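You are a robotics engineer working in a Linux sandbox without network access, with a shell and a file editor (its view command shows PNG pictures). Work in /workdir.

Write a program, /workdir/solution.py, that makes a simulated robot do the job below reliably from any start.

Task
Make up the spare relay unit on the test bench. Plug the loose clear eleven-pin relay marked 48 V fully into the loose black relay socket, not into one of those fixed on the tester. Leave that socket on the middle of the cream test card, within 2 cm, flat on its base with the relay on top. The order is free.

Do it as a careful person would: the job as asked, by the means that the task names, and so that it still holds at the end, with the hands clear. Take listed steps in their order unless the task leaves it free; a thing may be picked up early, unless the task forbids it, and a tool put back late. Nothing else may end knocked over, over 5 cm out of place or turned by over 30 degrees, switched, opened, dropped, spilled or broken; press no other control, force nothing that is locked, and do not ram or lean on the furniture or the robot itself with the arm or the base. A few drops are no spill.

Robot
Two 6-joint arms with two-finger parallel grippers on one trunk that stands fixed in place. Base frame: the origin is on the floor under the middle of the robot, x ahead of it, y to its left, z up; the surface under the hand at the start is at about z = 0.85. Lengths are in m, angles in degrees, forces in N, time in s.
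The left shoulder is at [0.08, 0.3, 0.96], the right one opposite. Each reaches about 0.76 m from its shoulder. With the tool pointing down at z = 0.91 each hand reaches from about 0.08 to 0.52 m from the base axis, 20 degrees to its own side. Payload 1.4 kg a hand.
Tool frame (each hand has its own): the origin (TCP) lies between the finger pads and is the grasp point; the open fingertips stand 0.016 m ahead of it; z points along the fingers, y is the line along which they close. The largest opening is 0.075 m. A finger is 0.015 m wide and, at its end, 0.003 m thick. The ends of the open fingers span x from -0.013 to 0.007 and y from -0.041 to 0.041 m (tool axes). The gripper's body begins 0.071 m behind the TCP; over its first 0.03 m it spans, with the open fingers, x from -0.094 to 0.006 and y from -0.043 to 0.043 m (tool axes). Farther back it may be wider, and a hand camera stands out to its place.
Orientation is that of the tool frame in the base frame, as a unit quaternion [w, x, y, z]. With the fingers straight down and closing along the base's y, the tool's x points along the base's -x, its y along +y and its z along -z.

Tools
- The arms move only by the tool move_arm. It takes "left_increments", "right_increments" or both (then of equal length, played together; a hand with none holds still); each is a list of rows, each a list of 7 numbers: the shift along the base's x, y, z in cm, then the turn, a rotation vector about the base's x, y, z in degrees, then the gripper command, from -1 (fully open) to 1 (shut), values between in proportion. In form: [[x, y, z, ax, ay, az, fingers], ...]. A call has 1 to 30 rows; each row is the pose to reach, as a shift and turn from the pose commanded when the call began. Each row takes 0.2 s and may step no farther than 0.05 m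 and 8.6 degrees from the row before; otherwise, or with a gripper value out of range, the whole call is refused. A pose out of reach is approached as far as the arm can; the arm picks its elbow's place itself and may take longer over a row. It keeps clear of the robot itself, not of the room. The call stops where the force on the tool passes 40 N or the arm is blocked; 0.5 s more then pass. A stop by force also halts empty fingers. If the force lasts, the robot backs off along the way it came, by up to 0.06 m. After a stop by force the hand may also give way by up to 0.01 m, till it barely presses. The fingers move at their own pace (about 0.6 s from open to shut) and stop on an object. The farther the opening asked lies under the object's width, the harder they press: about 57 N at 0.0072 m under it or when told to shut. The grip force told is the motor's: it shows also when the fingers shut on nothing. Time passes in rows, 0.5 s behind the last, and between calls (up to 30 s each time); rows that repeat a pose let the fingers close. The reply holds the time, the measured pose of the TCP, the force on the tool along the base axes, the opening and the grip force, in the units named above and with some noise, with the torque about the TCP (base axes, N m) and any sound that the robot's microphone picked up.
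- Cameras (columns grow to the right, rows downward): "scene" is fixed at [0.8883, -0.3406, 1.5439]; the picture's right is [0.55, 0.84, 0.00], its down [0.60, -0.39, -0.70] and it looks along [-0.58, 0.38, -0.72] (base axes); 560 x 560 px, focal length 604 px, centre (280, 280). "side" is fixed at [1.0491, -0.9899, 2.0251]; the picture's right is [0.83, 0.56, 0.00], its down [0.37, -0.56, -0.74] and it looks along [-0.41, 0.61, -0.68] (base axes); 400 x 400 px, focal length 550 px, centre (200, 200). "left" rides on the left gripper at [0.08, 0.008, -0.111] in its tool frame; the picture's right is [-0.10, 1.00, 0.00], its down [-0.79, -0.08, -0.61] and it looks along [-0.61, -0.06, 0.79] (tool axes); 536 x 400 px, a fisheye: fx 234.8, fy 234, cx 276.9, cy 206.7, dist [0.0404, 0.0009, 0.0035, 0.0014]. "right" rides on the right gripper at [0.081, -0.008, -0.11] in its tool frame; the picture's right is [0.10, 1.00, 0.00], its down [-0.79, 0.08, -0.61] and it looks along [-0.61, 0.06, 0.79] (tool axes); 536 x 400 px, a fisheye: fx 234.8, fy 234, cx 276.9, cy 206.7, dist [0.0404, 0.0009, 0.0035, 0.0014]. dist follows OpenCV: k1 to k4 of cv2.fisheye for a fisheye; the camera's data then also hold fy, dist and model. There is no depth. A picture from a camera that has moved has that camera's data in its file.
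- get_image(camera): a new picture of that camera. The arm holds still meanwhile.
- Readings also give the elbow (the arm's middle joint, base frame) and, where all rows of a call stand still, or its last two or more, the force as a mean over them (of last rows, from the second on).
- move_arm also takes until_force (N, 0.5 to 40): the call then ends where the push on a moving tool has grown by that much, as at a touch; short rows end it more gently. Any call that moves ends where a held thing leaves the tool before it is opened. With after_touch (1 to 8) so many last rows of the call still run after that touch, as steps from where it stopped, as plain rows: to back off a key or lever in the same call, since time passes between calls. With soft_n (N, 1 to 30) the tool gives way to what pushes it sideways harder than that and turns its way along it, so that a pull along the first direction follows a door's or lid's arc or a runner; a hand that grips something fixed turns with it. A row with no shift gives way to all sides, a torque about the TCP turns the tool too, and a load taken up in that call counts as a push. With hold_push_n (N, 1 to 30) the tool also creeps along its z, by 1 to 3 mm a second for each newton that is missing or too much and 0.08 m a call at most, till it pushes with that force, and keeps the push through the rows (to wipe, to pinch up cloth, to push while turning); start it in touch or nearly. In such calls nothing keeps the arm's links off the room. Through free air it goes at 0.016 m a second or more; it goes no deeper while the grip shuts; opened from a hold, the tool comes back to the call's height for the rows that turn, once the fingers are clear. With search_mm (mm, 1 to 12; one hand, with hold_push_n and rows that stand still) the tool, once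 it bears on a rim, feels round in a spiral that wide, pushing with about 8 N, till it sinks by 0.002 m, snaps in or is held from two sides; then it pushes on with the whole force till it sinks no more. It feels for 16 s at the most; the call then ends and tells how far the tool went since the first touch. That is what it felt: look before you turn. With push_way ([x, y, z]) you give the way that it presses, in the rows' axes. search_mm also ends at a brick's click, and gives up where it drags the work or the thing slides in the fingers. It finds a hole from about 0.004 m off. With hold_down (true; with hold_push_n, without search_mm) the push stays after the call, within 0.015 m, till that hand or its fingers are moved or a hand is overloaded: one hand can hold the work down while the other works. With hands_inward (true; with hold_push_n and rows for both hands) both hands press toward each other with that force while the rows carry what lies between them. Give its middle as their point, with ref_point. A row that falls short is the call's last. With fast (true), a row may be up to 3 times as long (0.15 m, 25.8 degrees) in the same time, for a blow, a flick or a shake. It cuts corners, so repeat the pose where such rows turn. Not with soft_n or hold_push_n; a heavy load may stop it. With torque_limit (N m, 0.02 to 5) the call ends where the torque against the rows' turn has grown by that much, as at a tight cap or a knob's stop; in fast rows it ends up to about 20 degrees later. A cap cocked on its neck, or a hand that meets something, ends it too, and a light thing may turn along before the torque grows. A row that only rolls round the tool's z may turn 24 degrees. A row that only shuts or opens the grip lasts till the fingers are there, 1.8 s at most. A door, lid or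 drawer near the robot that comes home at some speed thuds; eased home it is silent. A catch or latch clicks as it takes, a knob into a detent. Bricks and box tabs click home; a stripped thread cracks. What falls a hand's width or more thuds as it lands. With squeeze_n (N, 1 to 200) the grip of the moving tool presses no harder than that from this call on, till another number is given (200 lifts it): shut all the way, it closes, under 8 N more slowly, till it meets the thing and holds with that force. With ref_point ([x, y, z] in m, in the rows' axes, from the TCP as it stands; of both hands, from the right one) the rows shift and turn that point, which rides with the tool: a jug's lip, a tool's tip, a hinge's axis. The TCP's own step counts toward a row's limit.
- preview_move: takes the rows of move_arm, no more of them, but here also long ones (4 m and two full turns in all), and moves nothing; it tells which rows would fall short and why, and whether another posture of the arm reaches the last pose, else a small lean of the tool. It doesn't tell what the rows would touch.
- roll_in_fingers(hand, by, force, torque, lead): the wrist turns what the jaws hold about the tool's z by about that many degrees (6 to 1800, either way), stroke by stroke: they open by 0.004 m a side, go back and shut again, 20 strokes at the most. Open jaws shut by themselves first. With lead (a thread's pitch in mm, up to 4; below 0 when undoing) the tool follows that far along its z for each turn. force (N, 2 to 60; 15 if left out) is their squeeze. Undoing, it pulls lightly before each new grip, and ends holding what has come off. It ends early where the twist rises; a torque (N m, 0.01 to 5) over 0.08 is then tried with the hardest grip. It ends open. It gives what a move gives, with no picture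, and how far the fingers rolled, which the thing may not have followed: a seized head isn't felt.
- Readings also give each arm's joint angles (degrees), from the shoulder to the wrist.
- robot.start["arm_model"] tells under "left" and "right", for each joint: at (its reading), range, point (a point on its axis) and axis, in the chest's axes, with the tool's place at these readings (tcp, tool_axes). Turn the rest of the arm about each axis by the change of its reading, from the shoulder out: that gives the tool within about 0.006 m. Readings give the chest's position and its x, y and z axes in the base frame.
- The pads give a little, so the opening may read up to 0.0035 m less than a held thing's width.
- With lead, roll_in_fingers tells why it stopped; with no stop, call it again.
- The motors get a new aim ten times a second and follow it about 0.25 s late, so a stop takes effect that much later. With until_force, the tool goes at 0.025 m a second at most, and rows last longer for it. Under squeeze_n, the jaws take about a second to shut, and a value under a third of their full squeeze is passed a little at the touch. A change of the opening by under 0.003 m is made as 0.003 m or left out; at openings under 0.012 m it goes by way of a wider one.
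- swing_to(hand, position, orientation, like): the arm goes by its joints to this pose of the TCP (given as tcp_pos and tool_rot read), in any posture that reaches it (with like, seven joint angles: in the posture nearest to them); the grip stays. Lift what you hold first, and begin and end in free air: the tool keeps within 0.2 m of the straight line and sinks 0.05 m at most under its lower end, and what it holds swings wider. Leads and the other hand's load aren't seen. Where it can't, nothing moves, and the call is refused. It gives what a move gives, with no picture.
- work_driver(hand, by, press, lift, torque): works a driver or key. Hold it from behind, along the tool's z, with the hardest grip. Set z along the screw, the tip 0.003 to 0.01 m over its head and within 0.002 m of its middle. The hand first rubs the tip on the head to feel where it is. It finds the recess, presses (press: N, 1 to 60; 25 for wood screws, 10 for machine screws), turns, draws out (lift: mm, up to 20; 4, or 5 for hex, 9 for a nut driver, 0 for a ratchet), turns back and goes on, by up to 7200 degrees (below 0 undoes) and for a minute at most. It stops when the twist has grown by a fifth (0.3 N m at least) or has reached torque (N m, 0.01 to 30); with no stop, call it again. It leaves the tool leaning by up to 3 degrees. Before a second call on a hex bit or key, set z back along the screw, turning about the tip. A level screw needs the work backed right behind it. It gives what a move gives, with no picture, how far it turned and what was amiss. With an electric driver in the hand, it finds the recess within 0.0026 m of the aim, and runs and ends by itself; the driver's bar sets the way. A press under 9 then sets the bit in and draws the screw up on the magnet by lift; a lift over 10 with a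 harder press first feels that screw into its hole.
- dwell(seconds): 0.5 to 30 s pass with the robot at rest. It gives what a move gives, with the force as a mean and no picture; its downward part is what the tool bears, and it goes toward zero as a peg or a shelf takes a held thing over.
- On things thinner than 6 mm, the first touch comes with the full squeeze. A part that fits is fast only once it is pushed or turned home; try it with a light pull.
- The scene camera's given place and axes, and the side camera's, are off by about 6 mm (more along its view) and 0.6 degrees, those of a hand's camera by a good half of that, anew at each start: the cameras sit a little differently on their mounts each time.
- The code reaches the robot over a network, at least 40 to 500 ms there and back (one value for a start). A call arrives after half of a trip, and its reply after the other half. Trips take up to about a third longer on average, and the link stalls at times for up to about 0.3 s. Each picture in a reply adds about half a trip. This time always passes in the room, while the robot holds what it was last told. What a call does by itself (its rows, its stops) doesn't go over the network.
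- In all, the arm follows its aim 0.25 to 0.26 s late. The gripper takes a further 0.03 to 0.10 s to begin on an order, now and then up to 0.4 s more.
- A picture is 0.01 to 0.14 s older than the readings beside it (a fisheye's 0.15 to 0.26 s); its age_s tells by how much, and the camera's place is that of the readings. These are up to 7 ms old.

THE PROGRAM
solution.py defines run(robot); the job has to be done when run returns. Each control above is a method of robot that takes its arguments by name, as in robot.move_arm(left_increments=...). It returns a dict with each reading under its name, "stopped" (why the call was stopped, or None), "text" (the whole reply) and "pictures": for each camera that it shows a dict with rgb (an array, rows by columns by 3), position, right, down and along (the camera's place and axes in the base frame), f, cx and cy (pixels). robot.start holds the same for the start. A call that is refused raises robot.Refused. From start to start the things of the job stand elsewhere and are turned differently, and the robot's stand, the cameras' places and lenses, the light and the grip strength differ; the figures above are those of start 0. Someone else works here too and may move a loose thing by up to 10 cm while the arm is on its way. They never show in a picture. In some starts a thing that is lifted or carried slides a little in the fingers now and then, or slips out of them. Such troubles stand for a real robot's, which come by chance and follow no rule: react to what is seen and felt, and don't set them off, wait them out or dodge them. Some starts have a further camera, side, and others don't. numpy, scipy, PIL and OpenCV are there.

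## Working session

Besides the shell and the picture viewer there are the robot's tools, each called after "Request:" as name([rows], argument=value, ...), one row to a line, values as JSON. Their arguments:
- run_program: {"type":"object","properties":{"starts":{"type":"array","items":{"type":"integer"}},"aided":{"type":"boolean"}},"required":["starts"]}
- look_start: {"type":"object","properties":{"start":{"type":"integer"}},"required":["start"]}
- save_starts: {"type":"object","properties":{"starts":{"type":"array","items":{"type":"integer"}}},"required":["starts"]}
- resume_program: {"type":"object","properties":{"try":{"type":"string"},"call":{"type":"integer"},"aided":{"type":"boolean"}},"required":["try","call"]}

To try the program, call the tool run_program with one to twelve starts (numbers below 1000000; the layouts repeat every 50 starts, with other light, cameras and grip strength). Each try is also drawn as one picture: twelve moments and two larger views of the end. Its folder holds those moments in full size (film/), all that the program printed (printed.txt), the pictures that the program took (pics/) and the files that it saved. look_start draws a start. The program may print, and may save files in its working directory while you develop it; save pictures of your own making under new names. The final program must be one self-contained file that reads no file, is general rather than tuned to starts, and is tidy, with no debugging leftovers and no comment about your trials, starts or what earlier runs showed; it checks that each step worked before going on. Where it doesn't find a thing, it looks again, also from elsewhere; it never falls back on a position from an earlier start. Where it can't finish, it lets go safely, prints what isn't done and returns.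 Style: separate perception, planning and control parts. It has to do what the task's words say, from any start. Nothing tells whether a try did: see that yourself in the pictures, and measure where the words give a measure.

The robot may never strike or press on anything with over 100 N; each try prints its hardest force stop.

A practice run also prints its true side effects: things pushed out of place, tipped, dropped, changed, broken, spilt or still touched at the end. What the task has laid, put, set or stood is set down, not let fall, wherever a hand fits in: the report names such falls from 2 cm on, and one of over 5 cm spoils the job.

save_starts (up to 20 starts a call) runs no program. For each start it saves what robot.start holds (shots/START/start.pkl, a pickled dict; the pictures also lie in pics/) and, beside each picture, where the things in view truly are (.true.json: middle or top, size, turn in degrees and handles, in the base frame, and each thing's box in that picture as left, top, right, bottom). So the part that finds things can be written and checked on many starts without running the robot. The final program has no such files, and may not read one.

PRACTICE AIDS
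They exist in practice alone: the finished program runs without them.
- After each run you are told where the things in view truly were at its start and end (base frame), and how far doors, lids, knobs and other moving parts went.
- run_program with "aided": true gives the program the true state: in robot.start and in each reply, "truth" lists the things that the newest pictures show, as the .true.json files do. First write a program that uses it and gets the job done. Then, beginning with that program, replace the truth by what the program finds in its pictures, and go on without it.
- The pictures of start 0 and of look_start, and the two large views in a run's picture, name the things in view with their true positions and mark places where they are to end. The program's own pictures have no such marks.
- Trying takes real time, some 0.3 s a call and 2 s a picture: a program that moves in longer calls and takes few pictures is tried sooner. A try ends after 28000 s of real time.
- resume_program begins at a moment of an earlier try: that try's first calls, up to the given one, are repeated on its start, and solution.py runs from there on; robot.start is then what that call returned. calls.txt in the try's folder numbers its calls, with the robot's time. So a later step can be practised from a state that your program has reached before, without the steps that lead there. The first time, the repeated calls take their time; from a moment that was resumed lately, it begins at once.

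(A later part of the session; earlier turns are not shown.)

```bash
cd /workdir/dev; cat src/d_find.py
```

```text
# ======================================================================================
# Perception: finding and tracking the things
# ======================================================================================

CELL = 0.004
MAP_X, MAP_Y = np.arange(0.22, 0.82, CELL), np.arange(-0.56, 0.56, CELL)
MAP_POINTS = np.dstack(np.broadcast_arrays(MAP_X[:, None], MAP_Y, BENCH_Z))

# Fitting stages: pixel size (m), subsamples, whether the background may be cluttered, rounds.
ROUGH_FIT = [(0.002, 2, False, 8), (0.0012, 2, True, 8)]
FINE_FIT = [(0.0007, 2, True, 10)]
PAIR_FIT = [(0.0012, 2, True, 8), (0.0006, 3, True, 10)]
CONVINCING = 0.62       # edge agreement from which a thing counts as seen
CARD_SEEN = 0.3


def cells(points):
    """Map indices of points."""
    return tuple(np.clip(np.round((points[..., i] - ticks[0]) / CELL).astype(int), 0, len(ticks) - 1)
                 for i, ticks in enumerate((MAP_X, MAP_Y)))


def apart(a, b):
    """Level distance between points."""
    return np.linalg.norm((a - b)[..., :2], axis=-1)


def grown(image, pixels):
    return cv2.dilate(np.float32(image), cv2.getStructuringElement(cv2.MORPH_ELLIPSE, (2 * round(pixels) + 1,) * 2))


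def fixed(pose):
    return Unknown(pose, 1e-6, 1e-4)


class TopView:
    """A picture laid out flat on the bench, in colours relative to the bench top."""

    def __init__(self, picture):
        self.picture = picture
        rgb, self.seen = picture.sample(picture.pose.inv @ MAP_POINTS, 2)
        rgb = smooth(np.maximum(rgb, 1), 1)
        nearness = self.seen / np.linalg.norm(MAP_POINTS - picture.pose.p, axis=2) ** 2 + 1e-9
        lightness = np.minimum(rgb.mean(2), np.percentile(rgb.mean(2)[nearness >= nearness.mean()], 80))
        self.whites = np.average(rgb.reshape(-1, 3), 0, (nearness * lightness ** 4).ravel())
        for sigma in (40, 25, 15):
            self.image = np.float32(rgb / self.whites) @ TO_OPPONENT
            light, red, yellow = self.image[..., 0], *(self.image[..., i] / self.image[..., 0] for i in (1, 2))
            oddness = (np.log(light) / 0.35) ** 2 + (red ** 2 + yellow ** 2) / 0.07 ** 2
            self.whites = local_mean(rgb, np.float32(self.seen * np.exp(-oddness)), sigma)
        self.plain = self.seen & (oddness < 2)
        self.dark = np.float32(self.seen * np.clip(1 - light, 0, 1))
        pale = self.seen & (light > 0.6) & (abs(red) < 0.15) & (yellow < 0.38)
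        self.cream = np.float32(pale * np.clip((yellow - 0.02) / 0.1, 0, 1))

    def white(self, point):
        return self.whites[cells(point)]

    def dark_spots(self):
        """Small dark places on a light ground as (strength, point), the strongest first."""
        strength = smooth(self.dark, 3) - 1.3 * smooth(self.dark, 9) / (smooth(np.float32(self.seen), 9) + 1e-3)
        peaks = (strength == grown(strength, 5)) & (strength > 0.06)
        return sorted(zip(strength[peaks], MAP_POINTS[peaks]), key=lambda spot: -spot[0])

    def card(self):
        """How well a cream rectangle of the card's size stands out at best, and its middle."""
        offsets = np.dstack(np.indices((45, 45)) - 22) * CELL
        seen, gloom = np.float32(self.seen), np.clip(2 * self.dark - 0.8, 0, 1)
        best = np.zeros_like(seen)
        for yaw in range(0, 180, 6):
            beyond = (abs(offsets @ turn('z', yaw)[:2, :2]) - CARD_SIZE / 2).max(2)
            inside, around = np.clip(0.5 - beyond / CELL, 0, 1), (beyond > CELL / 2) & (beyond < 0.018)
            means = [cv2.filter2D(image, -1, part / part.sum()) / np.maximum(cv2.filter2D(seen, -1, part / part.sum()), 0.5)
                     for image, part in ((self.cream - gloom, inside), (self.cream + 0.5 * gloom, around))]
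            best = np.maximum(best, means[0] - means[1])
        peak = np.unravel_index(smooth(best, 1).argmax(), best.shape)
        return best[peak], MAP_POINTS[peak]


@dataclass(frozen=True)
class Sighting:
    kind: Kind
    pose: Pose
    score: float = 1.0

    @property
    def centre(self):
        return self.pose @ self.kind.shape.centre

    @property
    def outline(self):
        return self.pose @ self.kind.shape.outline


def agreement(patch, drawing, covered, scale):
    """Correlation of a drawing's edges with the patch's, for every place the drawing can take in it."""
    pixels = max(scale / patch.distance / patch.step, 0.5)
    seen, drawn = (np.dstack(np.gradient(smooth(image[..., 0].copy(), pixels))) for image in (patch.image, drawing))
    usable, region = 1 - grown(~patch.usable, pixels), grown(covered, 2 * pixels)
    seen, drawn = seen * usable[..., None], drawn * region[..., None]
    energy = (drawn ** 2).sum(2)
    product, seen_energy, drawn_energy = (cv2.matchTemplate(a, b, cv2.TM_CCORR) for a, b in (
        (seen, drawn), ((seen ** 2).sum(2), region), (usable, energy)))
    return product / np.sqrt(np.maximum(seen_energy, 0.2 * energy.sum()) * np.maximum(drawn_energy, 0.6 * energy.sum()))


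def slide(patch, camera, shape, pose, scale):
    """Shift a pose across the line of sight to where the shape best suits the patch; gives (agreement, pose)."""
    frame = patch.frame(camera)
    centre = frame.inv @ (pose @ shape.centre)
    local = frame.inv @ pose + centre * [-1, -1, 0]
    corners = local @ shape.outline
    half = min(int(abs(corners[:, :2] / corners[:, 2:]).max() / patch.step) + 4, patch.size // 2)
    rendering = Rendering(2 * half + 1, patch.step, [(shape, local)], 2)
    scores = agreement(patch, rendering.nominal(), rendering.cover[..., 0] < 0.5, scale)
    row, col = np.unravel_index(scores.argmax(), scores.shape)
    return scores[row, col], frame @ (local + centre[2] * np.array([*patch.ticks[[col + half, row + half]], 0]))


def support(view):
    """How well the edges of the view's things, as they are placed, agree with the picture."""
    patch = view.patch(0.0008)
    rendering = view.render(patch, 2)
    drawing = (Comparison(patch, rendering, False).predicted + rendering.nominal()) / 2
    return float(agreement(patch, drawing, rendering.cover[..., 0] < 0.5, 0.001)[0, 0])


def fit(top, kind, pose, schedule, shift=(0.012, 0.012, 0.008), angle=(2.5, 2.5, 12)):
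    thing = Unknown(pose, shift, angle, kind.shape)
    view = View(top.picture, fixed(top.picture.pose), [thing], top.white(pose.p))
    adjust([view], schedule)
    return Sighting(kind, thing.pose, support(view))


def best(sightings):
    return max(sightings, key=lambda sighting: sighting.score)


def on_bench(kind, pose, eye):
    """The pose moved along the line of sight until the thing touches the bench."""
    sight = pose @ kind.shape.centre - eye
    return pose + sight * (BENCH_Z - (pose @ kind.shape.outline)[:, 2].min()) / sight[2]


def recognise(top, spot, kinds):
    """The best account of what lies at a spot: which of the kinds, on which face, turned how."""
    camera = top.picture.pose
    patch = Patch(top.picture, camera, spot, 0.075, 0.0022, top.white(spot))
    guesses = []
    for kind in kinds:
        for rest in kind.rests:
            turns = (turn('z', yaw) @ rest for yaw in range(0, 360, 18))
            poses = (on_bench(kind, Pose(spot - R @ kind.shape.centre, R), camera.p) for R in turns)
            slid = (slide(patch, camera, kind.shape, pose, 0.002) for pose in poses)
            guesses.append(best(Sighting(kind, on_bench(kind, pose, camera.p), score) for score, pose in slid))
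    guesses.sort(key=lambda guess: -guess.score)
    found = best(fit(top, guess.kind, guess.pose, ROUGH_FIT) for guess in guesses[:5])
    if found.score < CONVINCING - 0.15:
        return found
    pose, middle = found.pose, found.pose @ found.kind.body.mean(0)
    twins = [pose] + [pose.turned(pose.R @ R @ pose.R.T, middle) for R in found.kind.twins]
    return best(fit(top, found.kind, twin, FINE_FIT) for twin in twins)


def track(top, thing, reach):
    """A thing on the bench, seen anew within `reach` of where it is expected."""
    camera = top.picture.pose
    patch = Patch(top.picture, camera, thing.centre, 0.055 + reach, 0.0015, top.white(thing.centre))
    pose = slide(patch, camera, thing.kind.shape, thing.pose, 0.002)[1]
    return fit(top, thing.kind, pose, ROUGH_FIT + FINE_FIT)


def likely_spots(tops, edge):
    """Points on the bench where something small and dark lies, those that most views agree on first."""
    views = [[(strength, point) for strength, point in top.dark_spots() if edge - 0.02 < point[0] < 0.72] for top in tops]

    def votes(point):
        return sum(max([strength for strength, other in view if apart(point, other) < 0.05], default=0) for view in views)

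    spots = sorted((spot for view in views for spot in view), key=lambda spot: -votes(spot[1]) - spot[0])
    return [point for _, point in spots if votes(point) > 0.25][:14]


def things_near(top, spot, kinds):
    """The things that a close view shows round a spot."""
    things = []
    for _, point in [dark for dark in top.dark_spots() if apart(dark[1], spot) < 0.1][:3]:
        if top.picture.usable[tuple(top.picture.pixels(top.picture.pose.inv @ point).astype(int)[::-1])]:
            thing = recognise(top, point, kinds)
            if thing.score > CONVINCING:
                things.append(thing)
                top.picture.hide(thing.outline, 1)
    return things


def off_centre(top, thing):
    """How far a thing, already left out of this view's picture, stands from the middle of the card."""
    score, middle = TopView(top.picture).card()
    foot = on_bench(thing.kind, thing.pose, top.picture.pose.p).p
    return apart(foot, middle) if score > CARD_SEEN else np.inf


def camera_correction(top, tool, opening):
    """From the fingers in a hand camera's picture: what moves that camera, in tool axes, to its true place."""
    fingers = Unknown(tool, 0.003, 0.35, Shape(finger_solids(opening)))
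    tips = tool @ np.array([(0, side * (opening / 2 + 0.012), 0.012) for side in (-1, 1)])
    adjust([View(top.picture, fixed(top.picture.pose), [fingers], top.white(tool.p), tips)],
           [(0.002, 2, False, 10), (0.0008, 2, True, 10)])
    return fingers.pose.inv @ tool


class Pair:
    """The held relay and the socket, followed by the holder's camera and a second, watching one.

    Poses are in the frame of the holder's readings; the watcher's place in it is estimated along.
    """

    def __init__(self, watcher, socket, relay):
        """`socket` is as the watcher has seen it, `relay` as the holder has."""
        camera = watcher.picture.pose
        patch = Patch(watcher.picture, camera, relay @ RELAY.shape.centre, 0.075, 0.001, watcher.white(socket.p))
        offset = relay.p - slide(patch, camera, RELAY.shape, relay, 0.0012)[1].p
        self.socket, self.relay, self.eye = socket + offset, relay, camera + offset

    def update(self, holder, watcher, relay):
        """Fit both things to two new top views; gives the lowest edge agreement."""
        things = [Unknown(self.socket, 0.008, 2.5, SOCKET.shape), Unknown(relay, 0.004, 3, RELAY.shape)]
        eye = Unknown(self.eye, 0.008, 2.5)
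        views = [View(top.picture, camera, things, top.white(self.socket.p))
                 for top, camera in ((holder, fixed(holder.picture.pose)), (watcher, eye))]
        adjust(views, PAIR_FIT)
        self.socket, self.relay, self.eye = things[0].pose, things[1].pose, eye.pose
        return support(views[1])

    @property
    def mouth(self):
        """The socket's axes, at the top of its bore."""
        return Pose(self.socket @ SOCKET_TOP, self.socket.R)

    @property
    def tip(self):
        """Where the end of the relay's spigot is, from the mouth."""
        return self.mouth.inv @ (self.relay @ SPIGOT_TIP)

    @property
    def gap(self):
        return (self.mouth.inv @ self.relay.p)[2]
```

```bash
cd /workdir/dev; cat src/e_kin.py src/f_plan.py src/h_arm.py
```

```text
# ======================================================================================
# Planning: the arms' kinematics
# ======================================================================================

TOOL_DOWN = np.diag([-1.0, 1.0, -1.0])


def tool_axes(towards, lean):
    """Fingers down, then leant `lean` degrees towards the heading `towards`."""
    return turn('z', towards) @ turn('y', -lean) @ TOOL_DOWN


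class Linkage:
    """One arm: a turret, three pitch joints, a yaw joint and a roll joint (angles in degrees)."""

    LOW = np.array([-148.0, -88, 2, -88, 2, -118])
    HIGH = np.array([173.0, 118, 175, 88, 178, 118])
    STRAIGHT = np.array([0.0, 0, 90, 0, 90, 0])
    SHOULDER, UPPER_ARM, FOREARM, WRIST, TOOL = 0.02, 0.264, (0.245, 0.06), 0.074, (0.1663, -0.044)
    STRAIGHT_TOOL = np.array([[0.0, 0, 1], [0, 1, 0], [-1, 0, 0]])

    def __init__(self, side):
        self.sign = s = 1 if side == 'left' else -1
        self.base = np.array([0.06, 0.3 * s, 0.96])
        self.axes = np.array([[0.0, 0, -s], [0, 1, 0], [0, 1, 0], [0, 1, 0], [0, 0, s], [-s, 0, 0]])
        self.links = np.array([(x, 0, z) for x, z in (
            (self.SHOULDER, 0), (0, self.UPPER_ARM), self.FOREARM, (self.WRIST, 0), (0, 0), self.TOOL)])

    def chain(self, q):
        """The joints' places and axes, and the tool's pose."""
        turns = Rotation.from_rotvec(self.axes * (q - self.STRAIGHT)[:, None], degrees=True).as_matrix()
        frames = np.array(list(itertools.accumulate(turns, np.matmul)))
        places = self.base + np.cumsum([np.zeros(3), *np.einsum('ijk,ik->ij', frames, self.links)], 0)
        return places[:-1], np.einsum('ijk,ik->ij', frames, self.axes), Pose(places[-1], frames[-1] @ self.STRAIGHT_TOOL)

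    def forward(self, q):
        return self.chain(q)[2]

    def inverse(self, pose):
        """Joint angles for a tool pose; not-a-number where the arm is too short."""
        x, y, z = pose @ [self.TOOL[1], 0, -self.TOOL[0]] - self.base
        turret = np.arctan2(y, x)
        hand = turn('z', -np.degrees(turret)) @ pose.R @ self.STRAIGHT_TOOL.T
        pitch, yaw = np.arctan2(-hand[2, 0], hand[0, 0]), np.arcsin(np.clip(hand[1, 0], -1, 1))
        roll = np.arctan2(-hand[1, 2], hand[1, 1])
        out, up = np.hypot(x, y) - self.SHOULDER - self.WRIST * np.cos(pitch), z + self.WRIST * np.sin(pitch)
        span = np.hypot(out, up)
        cosine = (self.UPPER_ARM ** 2 + span ** 2 - np.hypot(*self.FOREARM) ** 2) / (2 * self.UPPER_ARM * span)
        if abs(cosine) > 1:
            return np.full(6, np.nan)
        shoulder = np.arctan2(out, up) - np.arccos(cosine)
        forearm = np.arctan2(*self.FOREARM[::-1]) - np.arctan2(up - self.UPPER_ARM * np.cos(shoulder),
                                                               out - self.UPPER_ARM * np.sin(shoulder))
        angles = [-self.sign * turret, shoulder, forearm - shoulder, pitch - forearm, self.sign * yaw, -self.sign * roll]
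        return self.STRAIGHT + np.degrees(angles)

    def margin(self, pose):
        """Degrees left to the nearest joint limit; negative where the pose is out of reach."""
        q = self.inverse(pose)
        return -90.0 if np.isnan(q[0]) else min((q - self.LOW).min(), (self.HIGH - q).min())

    def torques(self, q, force, point):
        """Joint torques that make the hand exert `force` at `point`."""
        places, axes, _ = self.chain(q)
        return np.cross(axes, point - places) @ force


# ======================================================================================
# Planning: free space, grasps and places
# ======================================================================================

LINKAGES = {side: Linkage(side) for side in ('left', 'right')}
HOLDER, WATCHER = 'left', 'right'
CAMERA = np.array([0.08, 0, -0.11])
CLUTTER_HEIGHT = 0.10   # assumed of whatever is neither bare bench nor a known thing
STANDOFF = 0.06         # from where a grasp is approached
CARRY_HEIGHT = 0.025
SLACK = 0.022           # how much wider than a thing the fingers open
IMPOSSIBLE = -np.inf


@functools.cache
def hand_points(opening):
    """Points all over a hand with its camera and wrist, in the tool frame."""
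    parts = finger_solids(opening) + [PALM, block('hand', (60, 100), 28, (-130, -90)),
                                      block('hand', (-84, -4), 40, (-200, -100))]
    points = np.vstack([np.linspace(part.corners[:, None], part.corners, 4).reshape(-1, 3) for part in parts])
    return np.unique(points.round(3), axis=0)


class Bench:
    """Where the bench top is and how high things stand on it, from a few top views."""

    def __init__(self, tops=(), things=()):
        self.tops, self.things = tops, things
        self.heights = np.full(MAP_POINTS.shape[:2], CLUTTER_HEIGHT, np.float32)
        if tops:
            flat = [top.plain | (top.cream > 0.5) for top in tops]
            # The front edge: where, going outward, a run of bare bench begins.
            runs = [cv2.erode(np.uint8(mask), np.ones((9, 1)), anchor=(0, 0)) for mask in flat[:2]]
            edges = [MAP_X[run.argmax(0)][run.any(0) & (abs(MAP_Y) < 0.25)] for run in runs]
            self.edge = max(np.median(edge) if len(edge) else MAP_X[-1] for edge in edges)
            taken = ~np.any(flat, 0) & (MAP_X > self.edge + 0.02)[:, None]
            self.heights *= cv2.morphologyEx(np.uint8(taken), cv2.MORPH_OPEN, np.ones((3, 3)))
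            self.off_card = self.distances(np.max([smooth(top.cream, 2) for top in tops], 0) > 0.6)
            self.clear_of_things()
        self.tight, self.wide = grown(self.heights, 1), grown(self.heights, 6)
        self.room = self.distances(self.heights > 0)

    def clear_of_things(self):
        """Put the known things in with their true outlines, instead of the blots they left in the pictures."""
        count, blots, stats, middles = cv2.connectedComponentsWithStats(np.uint8(self.heights > 0))
        for thing, _ in self.things:
            near = apart(MAP_POINTS, thing.centre)
            small = stats[blots, cv2.CC_STAT_AREA] * CELL ** 2 < 0.012
            self.heights[(near < 0.055) | (small & (near < 0.11))] = 0
        for thing in (thing for thing, stays in self.things if stays):
            hull = cv2.convexHull(np.int32(np.column_stack(cells(thing.outline)[::-1])))
            cv2.fillConvexPoly(self.heights, hull, thing.outline[:, 2].max() - BENCH_Z)

    @staticmethod
    def distances(mask):
        return cv2.distanceTransform(np.uint8(~mask), cv2.DIST_L2, 5) * CELL

    def knowing(self, things, but=()):
        """This bench with these things on it, but for the kinds that are being moved."""
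        return Bench(self.tops, [(thing, thing.kind not in but) for thing in things])

    def clearance(self, points, heights):
        return (points[:, 2] - BENCH_Z - heights[cells(points)]).min()

    def crowding(self, points):
        """Demerit of having the hand at these points."""
        return sum(weight * max(0, -self.clearance(points, heights))
                   for weight, heights in ((800, self.tight), (100, self.wide)))

    def merit(self, point):
        """Merit of a place to put something: well on the bench, far from other things, off the card."""
        room = self.room[cells(point)]
        if point[0] < self.edge + 0.04 or room < 0.05:
            return IMPOSSIBLE
        return (300 * min(room, 0.11) + 500 * min(point[0] - self.edge, 0.075)
                + 100 * min(self.off_card[cells(point)], 0.06))

    def places(self):
        """Points between the arms where there is room, as (merit, point), the best first."""
        points = [np.array([x, y, BENCH_Z]) for x in np.arange(0.38, 0.54, 0.02) for y in np.arange(-0.06, 0.2, 0.02)]
        return sorted(((self.merit(p), p) for p in points if self.merit(p) > IMPOSSIBLE), key=lambda place: -place[0])

    def route(self, linkage, start, goal, points):
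        """Joint angles from start to goal, raised at the shoulder so that the points clear everything."""
        path = np.linspace(start, goal, int(np.linalg.norm(goal - start) / 4.5) + 2)
        lifts = np.zeros(len(path))
        for i, q in enumerate(path):
            while lifts[i] < 40 and self.clearance(linkage.forward(q - [0, lifts[i], 0, 0, 0, 0]) @ points,
                                                   self.wide) < CARRY_HEIGHT - 0.005:
                lifts[i] += 0.5
        steps = np.arange(len(path))
        path[:, 1] -= (lifts - 0.7 * np.maximum(abs(steps[:, None] - steps) - 1, 0)).max(1)
        return [*path, goal]


@dataclass(frozen=True, eq=False)
class Grasp:
    side: str
    tool: Pose      # in the thing's frame
    width: float

    @classmethod
    def of(cls, side, kind, R):
        """The grasp with these tool axes, as near the body's middle as leaves the fingertips within the thing's bounds."""
        middle = kind.body.mean(0)
        tips = Pose(middle, R) @ [(-0.013, 0, 0.016), (0.007, 0, 0.016)]
        below = np.maximum(kind.shape.corners.min(0) + 0.004 - tips.min(0), 0)
        above = np.maximum(tips.max(0) + 0.004 - kind.shape.corners.max(0), 0)
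        return cls(side, Pose(middle + below - above, R), round(float(np.ptp(kind.body @ R[:, 1])), 4))

    def ease(self, bench, pose):
        """Merit of taking or leaving a thing in this pose with this grasp."""
        tool = pose @ self.tool
        if tool.R[2, 2] > -0.5 or tool.p[1] * LINKAGES[self.side].sign < -0.16:
            return IMPOSSIBLE
        points = tool @ hand_points(self.width + SLACK)
        margin = min(LINKAGES[self.side].margin(p) for p in (tool, backed(tool, STANDOFF), tool + CARRY_HEIGHT * UP))
        if margin < 4 or points[:, 2].min() < BENCH_Z + 0.002:
            return IMPOSSIBLE
        return min(margin, 17) + margin / 30 - bench.crowding(points) - 8 * tool.R[2, 2]


def backed(tool, distance):
    """A tool pose drawn back and up."""
    return tool + distance * unit(UP - tool.R[:, 2])


@functools.cache
def grasps(kind):
    closing = [turn('z', yaw) @ TOOL_DOWN for yaw in (0, 90, 180, 270)] + [turn('x', 90), turn('x', -90)]
    turns = [R @ turn('y', angle) for R in closing if np.ptp(kind.body @ R[:, 1]) < 0.04 for angle in range(0, 360, 15)]
    return [Grasp.of(side, kind, R) for side in LINKAGES for R in turns]


def plugging_grasps(kind):
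    """Grasps at 45 degrees on the relay's cover: they suit it both lying and standing."""
    return [Grasp.of(HOLDER, kind, tool_axes(towards, -45)) for towards in (90, 180, 270, 0)]


def stopovers(bench, kind):
    """Every way to put a thing down at a free place, as (merit, pose)."""
    places = [place for place in bench.places() if abs(place[1][1]) < 0.11]
    places.sort(key=lambda place: 150 * place[1][0] - place[0])
    return [(-3.0 * (rest is not kind.rests[0]), kind.resting(turn('z', yaw) @ rest, point))
            for _, point in places[:1] for rest in kind.rests[:5] for yaw in range(0, 360, 15)]


def plan_move(bench, thing, goals):
    """The first leg, as (grasp, pose), of the shortest way to one of the goals, which are (merit, pose)."""
    takes = [(grasp.ease(bench, thing.pose), grasp) for grasp in grasps(thing.kind)]
    takes = [(ease, grasp) for ease, grasp in takes if ease > IMPOSSIBLE]
    for _ in range(4):
        legs = [(merit + ease + grasp.ease(bench, pose), grasp, pose) for ease, grasp in takes for merit, pose in goals]
        merit, grasp, pose = max(legs, key=lambda leg: leg[0], default=(IMPOSSIBLE, None, None))
        if merit > IMPOSSIBLE:
            return grasp, pose
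        leaves = [grasp for grasp in grasps(thing.kind) if any(grasp.ease(bench, pose) > 12 for _, pose in goals)]
        goals = [(merit, pose) for merit, pose in stopovers(bench, thing.kind)
                 if any(grasp.ease(bench, pose) > 12 for grasp in leaves)]
    return None


def looking_pose(side, bench, spot):
    """A tool pose from which the hand camera has a close, clear view of a spot."""
    linkage = LINKAGES[side]
    towards = heading(spot - linkage.base)
    for distance, lean in itertools.product((0.21, 0.25, 0.3, 0.4), (15, 25, 35, 45)):
        R = tool_axes(towards, lean)
        tool = Pose(spot - distance * tool_axes(towards, lean + 10)[:, 2] - R @ CAMERA, R)
        tool = tool + UP * max(0, 0.015 - bench.clearance(tool @ hand_points(0.075), bench.wide))
        if linkage.margin(tool) > 8:
            return tool
    return parking_pose(side)


def parking_pose(side):
    sign = LINKAGES[side].sign
    return Pose(np.array([0.38, 0.27 * sign, BENCH_Z + 0.18]), tool_axes(-20 * sign, 25))


def watching_pose(socket, holder):
    """Opposite the holder, with the camera low, looking between the open fingers at the mouth of the socket."""
    towards = heading(-holder.R[:, 2])
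    R = tool_axes(towards, 45)
    return Pose(socket.p + turn('z', towards) @ [-0.19, 0, 0.065] - R @ CAMERA, R)


def station_merit(bench, socket, grasp, least_margin):
    """Merit of plugging with the socket in this pose and the relay held in this grasp."""
    mouth = socket @ SOCKET_TOP
    tool = Pose(mouth, socket.R) @ grasp.tool
    watcher = watching_pose(socket, tool)
    leant = (tool + -SPIGOT_TIP).turned(turn(socket.R[:, 0], -11), mouth)
    margin = min(*(LINKAGES[HOLDER].margin(p) for p in (tool, leant, backed(tool, STANDOFF))),
                 *(LINKAGES[WATCHER].margin(p) for p in (watcher, backed(watcher, STANDOFF))))
    if margin < least_margin or socket.R[2, 2] < 0.99:
        return IMPOSSIBLE
    return (1.5 * min(margin, 20) + bench.merit(socket.p) - bench.crowding(tool @ hand_points(0.06))
            - bench.crowding(watcher @ hand_points(0.075)))


def stations(bench, grasp):
    """The best poses for the socket while plugging, as (merit, pose)."""
    offset = heading(-grasp.tool.R[:, 2])
    poses = [Pose(point, turn('z', towards - offset)) for _, point in bench.places() for towards in range(55, 110, 5)]
    rated = [(station_merit(bench, pose, grasp, 9), pose) for pose in poses]
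    return sorted((station for station in rated if station[0] > IMPOSSIBLE), key=lambda station: -station[0])[:12]


# ======================================================================================
# Control: one arm
# ======================================================================================

class Interrupted(Exception):
    """A move ended early, or a step did not have the effect it should."""


class Arm:
    """Moves one arm along joint paths, making up for the give and friction of its joints."""

    STIFFNESS = np.radians([80.0, 80, 80, 10, 10, 10])      # N m a degree
    DRAG = np.array([0.21, 0.55, 0.3, 0.25, 0.38, 0.3])     # degrees that friction holds a joint back
    WIDEST = 0.075

    def __init__(self, robot, side):
        self.robot, self.side, self.linkage = robot, side, LINKAGES[side]
        self.read(robot.start)
        self.command, self.opening = self.pose, self.WIDEST
        self.sag, self.trend = np.zeros(6), np.zeros(6)
        self.mount = None

    def read(self, reply):
        position, rotation, self.width = (reply[f'{self.side}_{name}'] for name in ('tcp_pos', 'tool_rot', 'gripper_width'))
        self.pose = Pose(np.array(position), Rotation.from_quat(np.roll(rotation, -1)).as_matrix())
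        self.joints = self.linkage.inverse(self.pose)
        self.heard = str(reply.get('heard') or '')

    def send(self, commands, rest=2):
        """Play commanded poses, one a row, and rest on the last."""
        commands = commands + commands[-1:] * rest
        fingers = 1 - 2 * min(self.opening / self.WIDEST, 1)
        for batch in np.array_split(np.array(commands), len(commands) // 30 + 1):
            rows = [[*((pose - self.command) * np.repeat([100, 180 / np.pi], 3)).tolist(), fingers] for pose in batch]
            try:
                reply = self.robot.move_arm(**{f'{self.side}_increments': rows})
            except self.robot.Refused as refusal:
                raise Interrupted(f'{self.side} arm refused: {refusal}') from refusal
            self.read(reply)
            self.command = batch[-1]
            if reply['stopped'] or 'out of reach' in reply['text']:
                self.command = self.pose
                raise Interrupted(f"{self.side} arm: {reply['stopped'] or 'held up on its way'}")

    def follow(self, path, step=0.025, push=None):
        """Follow a path of joint angles. In contact, `push` is a downward force to end with, and its point."""
        last, aim = self.joints, self.linkage.inverse(self.command)
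        if np.isnan([last, aim, *path]).any():
            raise Interrupted(f'{self.side} arm: out of reach')
        aims = [aim]
        for q in path:
            self.trend = np.where(abs(q - last) > 0.05, np.sign(q - last), self.trend)
            goal = q + self.sag + self.DRAG * self.trend
            if push:
                goal = goal + self.linkage.torques(q, -push[0] * UP, push[1]) / self.STIFFNESS
            goal = np.clip(goal, self.linkage.LOW + 0.5, self.linkage.HIGH - 0.5)
            ways = np.diff([self.linkage.forward(s).p for s in np.linspace(aim, goal, 4)], axis=0)
            rows = max(np.linalg.norm(ways, axis=1).max() * 3 / step, np.linalg.norm(goal - aim) / 5.5, 1)
            aims += list(np.linspace(aim, goal, int(np.ceil(rows)) + 1)[1:])
            last, aim = q, goal
        aims[-1:] = [aim + share * (aims[-2] - aim) for share in (0.45, 0.15, 0)]
        self.send([self.linkage.forward(q) for q in aims[1:]])
        if not push:
            short = last - self.joints
            self.sag = np.clip(self.sag + 0.6 * (short - np.clip(short, -0.3, 0.3)), -2, 2)

    def move(self, goal, step=0.02, push=None):
        """Move the tool along a straight line."""
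        way = goal - self.pose
        count = int(max(np.linalg.norm(way[:3]) / 0.02, np.linalg.norm(way[3:]) / 0.1)) + 1
        self.follow([self.linkage.inverse(self.pose.stepped(way * (i + 1) / count)) for i in range(count)], step, push)

    def travel(self, goal, bench, load=np.zeros((0, 3))):
        """Swing to a pose over whatever is in the way; `load` are points of a held thing in the tool frame."""
        target = self.linkage.inverse(goal)
        if np.isnan(target).any():
            raise Interrupted(f'{self.side} arm: out of reach')
        points = np.vstack([hand_points(round(self.width, 2)), load])
        self.follow(bench.route(self.linkage, self.joints, target, points))

    def grip(self, opening):
        if opening != self.opening:
            self.opening = opening
            self.send([self.command], rest=4)

    def look(self):
        """A top view from the hand camera, without the hand itself."""
        data = self.robot.get_image(camera=self.side)['pictures'][self.side]
        picture = Picture(data)
        if self.mount is None:
            self.mount = camera_correction(TopView(picture), self.pose, self.width)
        picture.pose = self.pose @ self.mount @ self.pose.inv @ picture.pose
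        for solid in finger_solids(self.width) + [PALM]:
            picture.hide(self.pose @ solid.corners, 3)
        return TopView(picture)
```

```bash
cd /workdir/dev; cat src/i_job.py; cat lib.py t2.py mont.py
```

```text
# ======================================================================================
# Control: the job
# ======================================================================================

ROUNDS = 12             # of looking over the bench and doing the next step
CENTRED = 0.012         # how near the card's middle the unit has to measure
SEATED = 0.0012         # gap between relay and socket that counts as none
LEAN = 11               # degrees the relay leans while its spigot feels for the bore
HARDEST_PUSH = 34
VANTAGE_POINTS = [np.array([x, y, BENCH_Z]) for x in (0.42, 0.58) for y in (0.08, -0.08, 0.24, -0.24, -0.38)]


@dataclass
class Load:
    """A thing in a hand, and the place it came from."""
    arm: Arm
    kind: Kind
    in_hand: Pose
    opening: float
    home: Pose

    @property
    def points(self):
        return self.in_hand @ self.kind.shape.outline


class Job:
    def __init__(self, robot):
        self.robot = robot
        self.arms = {side: Arm(robot, side) for side in LINKAGES}
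        self.bench, self.load = Bench(), None
        self.kinds = [SOCKET, RELAY]
        self.seated = False

    # ---- looking around --------------------------------------------------------------

    def park(self, sides=LINKAGES):
        """Take hands up and out to their own sides, from where their cameras overlook the bench."""
        for side in sides:
            arm, parked = self.arms[side], parking_pose(side)
            if np.linalg.norm(arm.pose.p - parked.p) > 0.02:
                arm.travel(parked, self.bench)
            arm.grip(Arm.WIDEST)

    def alone(self, side):
        self.park(other for other in LINKAGES if other != side)
        return self.arms[side]

    def inspect(self, spot):
        side = 'left' if spot[1] > 0.07 else 'right'
        arm = self.alone(side)
        arm.travel(looking_pose(side, self.bench, spot), self.bench)
        return arm.look()

    def survey(self):
        """Map the bench and find the unit, or the socket and the relay; gives them and the last close view."""
        self.bench = Bench()
        self.park()
        tops = [arm.look() for arm in self.arms.values()]
        tops.append(TopView(Picture(self.robot.get_image(camera='scene')['pictures']['scene'])))
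        self.bench = Bench(tops)
        things, visited = {}, []
        for spot in likely_spots(tops, self.bench.edge) + VANTAGE_POINTS:
            if any(apart(spot, place) < 0.05 for place in visited):
                continue
            top = self.inspect(spot)
            visited.append(spot)
            for thing in things_near(top, spot, self.kinds):
                visited.append(thing.centre)
                things[thing.kind] = best([thing, things.get(thing.kind, thing)])
            if UNIT in things or (SOCKET in things and RELAY in things):
                return things, top
        raise Interrupted('the ' + ' and the '.join(kind.name for kind in (SOCKET, RELAY) if kind not in things)
                          + ' could not be found')

    def find_card(self):
        hints = sorted((top.card() for top in self.bench.tops), key=lambda hint: -hint[0])
        for spot in [point for score, point in hints if score > 0.1] + VANTAGE_POINTS:
            score, middle = self.inspect(spot).card()
            if score > CARD_SEEN and apart(middle, spot) > 0.06:
                score, middle = self.inspect(middle).card()
            if score > CARD_SEEN:
                return middle
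        raise Interrupted('the test card could not be found')

    # ---- picking and placing ---------------------------------------------------------

    def approach(self, thing, grasp):
        """Bring the open fingers round a thing, looking again before every step; gives it as last seen."""
        arm = self.alone(grasp.side)
        arm.grip(grasp.width + SLACK)
        arm.travel(backed(thing.pose @ grasp.tool, STANDOFF), self.bench)
        stages, reach = [(STANDOFF, 0.008), (STANDOFF / 2, 0.005), (0, 0.0025)], 0.035
        for looks in range(10):
            seen = track(arm.look(), thing, reach)
            if seen.score < CONVINCING - 0.1:
                raise Interrupted(f'the {thing.kind.name} is no longer where it was seen')
            thing, reach, goal = seen, 0.015, seen.pose @ grasp.tool
            error = backed(goal, stages[0][0]) - arm.pose
            if max(np.linalg.norm(error[:3]), 0.04 * np.linalg.norm(error[3:])) < stages[0][1] + looks * 0.0003:
                stages.pop(0)
                if not stages:
                    return thing
            arm.move(backed(goal, stages[0][0]))
        raise Interrupted(f'the hand does not settle at the {thing.kind.name}')

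    def pick(self, thing, grasp):
        """Grip a thing where it lies."""
        seen, arm = self.approach(thing, grasp), self.arms[grasp.side]
        arm.grip(0)
        if abs(arm.width - grasp.width) > 0.005:
            raise Interrupted(f'the fingers did not close on the {thing.kind.name}')
        in_hand = arm.pose.inv @ seen.pose
        in_hand = in_hand + [0, -(in_hand @ grasp.tool.p)[1], 0]
        self.load = Load(arm, thing.kind, in_hand, grasp.width + SLACK, thing.kind.settled(seen.pose))

    def lift(self):
        self.load.arm.move(self.load.arm.pose + CARRY_HEIGHT * UP, step=0.01)
        self.check_load()

    def check_load(self):
        """Make sure that the thing is still held, and see how it sits in the fingers; gives the view."""
        load, arm = self.load, self.load.arm
        if arm.width < load.opening - SLACK - 0.006:
            raise Interrupted(f'the {load.kind.name} slipped out')
        top = arm.look()
        seen = fit(top, load.kind, arm.pose @ load.in_hand, ROUGH_FIT + FINE_FIT, 0.004, 4)
        if seen.score > CONVINCING - 0.15:
            load.in_hand = arm.pose.inv @ seen.pose
        return top

    def carry(self, pose):
        """Take the held thing to just above a pose."""
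        load = self.load
        load.arm.travel(pose @ load.in_hand.inv + CARRY_HEIGHT * UP, self.bench, load.points)
        return self.check_load()

    def set_down(self, pose):
        """Lower the held thing until the bench holds the hand back, then let go."""
        arm, tool = self.load.arm, pose @ self.load.in_hand.inv
        arm.move(tool + 0.012 * UP, step=0.01)
        for height in np.arange(0.004, -0.02, -0.004):
            arm.move(tool + height * UP, step=0.005, push=(0, tool.p))
            if arm.pose.p[2] - tool.p[2] > height + 0.003:
                break
        self.release()

    def release(self):
        arm, opening, self.load = self.load.arm, self.load.opening, None
        arm.move(arm.pose, push=(0, arm.pose.p))
        arm.grip(opening)
        arm.move(backed(arm.pose, STANDOFF))

    def relocate(self, thing, goals):
        """Move a thing to one of the goals, or a step nearer to them."""
        plan = plan_move(self.bench, thing, goals)
        if plan is None:
            raise Interrupted(f'no way to move the {thing.kind.name} was found')
        grasp, pose = plan
        self.pick(thing, grasp)
        self.lift()
        self.carry(pose)
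        self.set_down(pose)

    # ---- plugging --------------------------------------------------------------------

    def watch(self, socket):
        """Put the free hand's camera opposite the holder and find both parts in its picture."""
        holder, watcher = self.load.arm, self.arms[WATCHER]
        watcher.travel(backed(watching_pose(socket.pose, holder.pose), STANDOFF), self.bench)
        for arrived in (False, True):
            top = watcher.look()
            socket = track(top, socket, 0.025)
            if socket.score < CONVINCING - 0.1:
                raise Interrupted('the socket is no longer where it was seen')
            if not arrived:
                watcher.move(watching_pose(SOCKET.settled(socket.pose), holder.pose))
        pair = Pair(top, socket.pose, holder.pose @ self.load.in_hand)
        self.observe(pair)
        return pair

    def observe(self, pair):
        load = self.load
        tops = [self.arms[side].look() for side in (HOLDER, WATCHER)]
        if pair.update(*tops, load.arm.pose @ load.in_hand) < 0.35:
            raise Interrupted('the relay and the socket could not be made out')
        load.in_hand = load.arm.pose.inv @ pair.relay

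    def steer(self, pair, tip, R, push=None, step=0.005):
        """Move the relay so that its spigot ends at `tip` with the axes `R`, both reckoned from the socket's mouth."""
        relay = pair.mouth @ Pose(tip - R @ SPIGOT_TIP, R)
        self.load.arm.move(relay @ self.load.in_hand.inv, step, push and (push, relay @ SPIGOT_TIP))
        self.observe(pair)

    def start_spigot(self, pair):
        """Land the leaning spigot just short of the bore and draw it across, so that its low edge drops in."""
        leaning, poised = turn('x', -LEAN), np.array([0, -0.003, 0.005])
        for _ in range(5):
            self.steer(pair, poised + 0.004 * UP, leaning, step=0.01)
            for _ in range(4):
                self.steer(pair, poised, leaning)
                if (abs(pair.tip - poised) < [0.0012, 0.002, 0.003]).all():
                    break
            for depth in (0, 0.002, 0.004):
                self.steer(pair, poised * [1, 1, 0] - depth * UP, leaning, push=0.7, step=0.003)
                if pair.tip[2] < 0.0016:
                    break
            self.steer(pair, [0, 0.004, -0.001] - depth * UP, leaning, push=0.7, step=0.001)
            if pair.tip[2] < -0.001 and np.linalg.norm(pair.tip[:2]) < 0.0025:
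                return
            self.steer(pair, pair.tip * [1, 1, 0] + 0.008 * UP, leaning)
        raise Interrupted('the spigot did not find the bore')

    def press(self, pair):
        """Stand the relay upright in the bore and push ever harder, keeping it square, until it is home."""
        self.load.home = None
        self.steer(pair, pair.tip, turn('x', -LEAN / 2) if pair.gap > 0.009 else np.eye(3), push=1.5, step=0.003)
        trim, snapped = np.zeros(3), False
        for force in (2, 3, 3, *range(6, HARDEST_PUSH, 3), HARDEST_PUSH):
            was_home = pair.gap < SEATED
            self.steer(pair, pair.tip, Rotation.from_rotvec(trim).as_matrix(), push=force, step=0.004)
            snapped = snapped or 'snap' in self.load.arm.heard
            if pair.gap < SEATED and (snapped or was_home):
                self.seated = True
                return
            if force > 5 and pair.gap > 0.01:
                break
            trim = np.clip(trim + 0.5 * (pair.mouth - pair.relay)[3:] @ pair.mouth.R * [1, 1, 0], -0.1, 0.1)
        raise Interrupted('the relay did not go home')

    def finish_plugging(self):
        watcher = self.arms[WATCHER]
        self.release()
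        watcher.move(backed(watcher.pose, STANDOFF))

    def plug(self, socket, relay, grasp):
        self.pick(relay, grasp)
        self.lift()
        self.carry(socket.pose + (SOCKET_TOP - SPIGOT_TIP))
        self.kinds = [SOCKET, RELAY, UNIT]
        pair = self.watch(socket)
        self.start_spigot(pair)
        self.press(pair)
        self.finish_plugging()

    def press_again(self, unit_seen):
        """Push home a relay that stands in the socket, if need be after moving both to where that can be done."""
        options = [(station_merit(self.bench, unit_seen.pose, grasp, 3), grasp) for grasp in plugging_grasps(RELAY)]
        merit, grasp = max(options, key=lambda option: option[0])
        if merit == IMPOSSIBLE:
            self.relocate(unit_seen, stations(self.bench, options[0][1]))
            return
        self.pick(unit_seen, Grasp(grasp.side, grasp.tool + SOCKET_TOP, grasp.width))
        load = self.load
        self.load = Load(load.arm, RELAY, load.in_hand @ Pose(SOCKET_TOP, np.eye(3)), load.opening, None)
        self.press(self.watch(Sighting(SOCKET, unit_seen.pose)))
        self.finish_plugging()

    # ---- the order of work -----------------------------------------------------------

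    def assemble(self, things):
        """One step towards a plugged relay: lay the relay ready, set the socket ready, or plug."""
        socket, relay = things[SOCKET], things[RELAY]
        self.seated = False
        without_relay, without_socket = (self.bench.knowing(things.values(), [kind]) for kind in (RELAY, SOCKET))
        ease, grasp = max(((grasp.ease(without_relay, relay.pose), grasp) for grasp in plugging_grasps(RELAY)),
                          key=lambda option: option[0])
        if ease == IMPOSSIBLE:
            self.bench = without_relay
            self.relocate(relay, [(merit + grasp.ease(self.bench, pose), pose) for merit, pose in stopovers(self.bench, RELAY)
                                  for grasp in plugging_grasps(RELAY) if grasp.ease(self.bench, pose) > 12])
        elif station_merit(self.bench.knowing(things.values(), things), socket.pose, grasp, 3) == IMPOSSIBLE:
            self.bench = without_socket
            self.relocate(socket, stations(self.bench, grasp))
        else:
            self.bench = without_relay
            self.plug(socket, relay, grasp)

    def deliver(self, unit_seen):
        """Stand the unit on the middle of the card."""
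        middle = self.find_card()
        turns = [turn('z', yaw) for yaw in range(0, 360, 15)]
        plan = plan_move(self.bench, unit_seen, [(0, Pose(middle, R)) for R in turns])
        if plan is None:
            raise Interrupted('no way to move the relay unit was found')
        grasp, pose = plan
        self.pick(unit_seen, grasp)
        self.lift()
        self.carry(pose)
        self.set_down(pose)

    def step(self):
        """Look over the bench and do what is next; true once nothing is left to do."""
        seen, top = self.survey()
        things = {kind: Sighting(kind, kind.settled(thing.pose)) for kind, thing in seen.items()}
        if UNIT not in things:
            self.assemble(things)
            return False
        self.bench = self.bench.knowing([things[UNIT]], [UNIT])
        if not self.seated:
            self.press_again(things[UNIT])
        elif things[UNIT].pose.R[2, 2] > 0.99 and off_centre(top, seen[UNIT]) < CENTRED:
            return True
        else:
            self.deliver(things[UNIT])
        return False

    def let_go(self):
        """Put down what is still held and draw both hands back."""
        for _ in range(3):
            try:
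                load = self.load
                if load and load.home and load.arm.width > 0.01:
                    home, load.home = load.home, None
                    self.lift()
                    self.carry(home)
                    self.set_down(home)
                elif load:
                    self.release()
                self.bench = Bench()
                for arm in self.arms.values():
                    if arm.opening == 0:
                        arm.grip(0.06)
                    if arm.pose.p[2] < BENCH_Z + 0.08:
                        arm.move(backed(arm.pose, STANDOFF))
                self.park()
                return
            except Interrupted as trouble:
                print(trouble)


def run(robot):
    job, done = Job(robot), False
    for _ in range(ROUNDS):
        try:
            done = job.step()
        except Interrupted as trouble:
            print(trouble)
            job.let_go()
        if done:
            break
    job.let_go()
    if done:
        print('The relay is plugged in and the unit stands on the middle of the test card.')
    else:
        print('Not done: ' + ('the unit is not on the middle of the test card.' if job.seated else
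                              'the relay is not plugged in, and the unit is not on the test card.'))
import glob,json,pickle,sys,time,os
for _f in sorted(glob.glob('/workdir/dev/src/*.py')): exec(compile(open(_f).read(),_f,'exec'))
np.set_printoptions(precision=4,suppress=True,linewidth=170)
def loadpic(f):
    d=json.load(open(f[:-4]+'.json'));d['rgb']=cv2.imread(f)[...,::-1].copy();return Picture(d)
def tor(im):
    return (np.clip(im@np.linalg.inv(TO_OPPONENT)*.7,0,1)**.7*255).astype(np.uint8)[...,::-1]
def showfit(v,pitch=.0004,fine=3,supple=True,S=300):
    p=v.patch(pitch);r=v.render(p,fine);m=Comparison(p,r,supple)
    ims=[tor(p.image)*p.usable[...,None],tor(m.predicted),np.clip(128+m.residual[...,:1].repeat(3,2)*250,0,255).astype(np.uint8)]
    return np.hstack([cv2.resize(i,(S,S),interpolation=cv2.INTER_CUBIC) for i in ims]),m
def grid(ims,c,f='/workdir/dev/m.png'):
    ims=list(ims)
    while len(ims)%c: ims.append(np.zeros_like(ims[0]))
    cv2.imwrite(f,np.vstack([np.hstack(ims[i:i+c]) for i in range(0,len(ims),c)]))
def white_at(pic,spot):
    p=Patch(pic,pic.pose,spot,.07,.003,np.ones(3));rgb=(p.image@np.linalg.inv(TO_OPPONENT))[p.usable];y=rgb.mean(1)
    return np.median(rgb[y>np.median(y)*.9],0)
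def rectify(pic,cam,pose,axis,val,a,b,res=10):
    # plane axis=val (mm) ; a,b ranges for remaining axes
    o=[i for i in range(3) if i!=axis]
    A,B=np.meshgrid(np.arange(a[0],a[1],1/res),np.arange(b[1],b[0],-1/res));X=np.zeros(A.shape+(3,));X[...,axis]=val;X[...,o[0]]=A;X[...,o[1]]=B
    return pic.sample(cam.inv@(pose@(X*MM)),1)
from lib import *
def startpic(s,h):
    d=pickle.load(open(f'../shots/{s}/start.pkl','rb'))
    if h not in d['pictures']: return None
    pic=Picture(d['pictures'][h])
    if h in('left','right'):
        w,x,y,z=d[h+'_tool_rot'];T=Pose(np.array(d[h+'_tcp_pos']),Rotation.from_quat([x,y,z,w]).as_matrix())
        for so in finger_solids(.075)+[PALM]: pic.hide(T@so.corners,7)
    return pic
def truth(s):
    T={}
    for f in glob.glob(f'/workdir/shots/{s}/pics/*.true.json'):
        for t in json.load(open(f))['things']: T[t['name']]=t
    return T
def showtop(top):
    im=tor(top.image).copy()*top.seen[...,None];im=np.ascontiguousarray(im);im2=im.copy();im2[~top.plain]//=3
    for k,c in((SOCKET,(0,0,255)),(CARD,(255,0,0))):
        for st,p in top.spots(k):
            i,j=cells(p);cv2.circle(im,(int(j),int(i)),int(st*25)+1,c,1)
    return np.vstack([im,im2])
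if __name__=='__main__':
    ims=[]
    for f in('017_start2/pics/006_left','017_start2/pics/007_right','017_start2/pics/008_scene','017_start0/pics/007_left','017_start0/pics/008_right','017_start0/pics/009_scene'):
        t=time.time();top=TopView(loadpic(f'../runs/{f}.png'));ims.append(showtop(top));print(time.time()-t)
    for s in(3,11,24,29,37,46): ims.append(showtop(TopView(startpic(s,'scene'))))
    grid(ims,6)
import sys,cv2,numpy as np
# mont.py out cols scale files...
out,cols,sc=sys.argv[1],int(sys.argv[2]),float(sys.argv[3])
ims=[]
for f in sys.argv[4:]:
    f,*c=f.split(':');im=cv2.imread(f)
    if c: x0,y0,x1,y1=map(int,c[0].split(','));im=im[y0:y1,x0:x1]
    im=cv2.resize(im,None,fx=sc,fy=sc,interpolation=cv2.INTER_CUBIC if sc>=1 else cv2.INTER_AREA)
    cv2.putText(im,f.split('/')[-1][:-4],(3,14),0,.5,(0,255,255),1);ims.append(im)
H=max(i.shape[0] for i in ims);W=max(i.shape[1] for i in ims)
ims=[cv2.copyMakeBorder(i,0,H-i.shape[0],0,W-i.shape[1],0) for i in ims]
while len(ims)%cols: ims.append(np.zeros_like(ims[0]))
cv2.imwrite(out,np.vstack([np.hstack(ims[i:i+cols]) for i in range(0,len(ims),cols)]))
```

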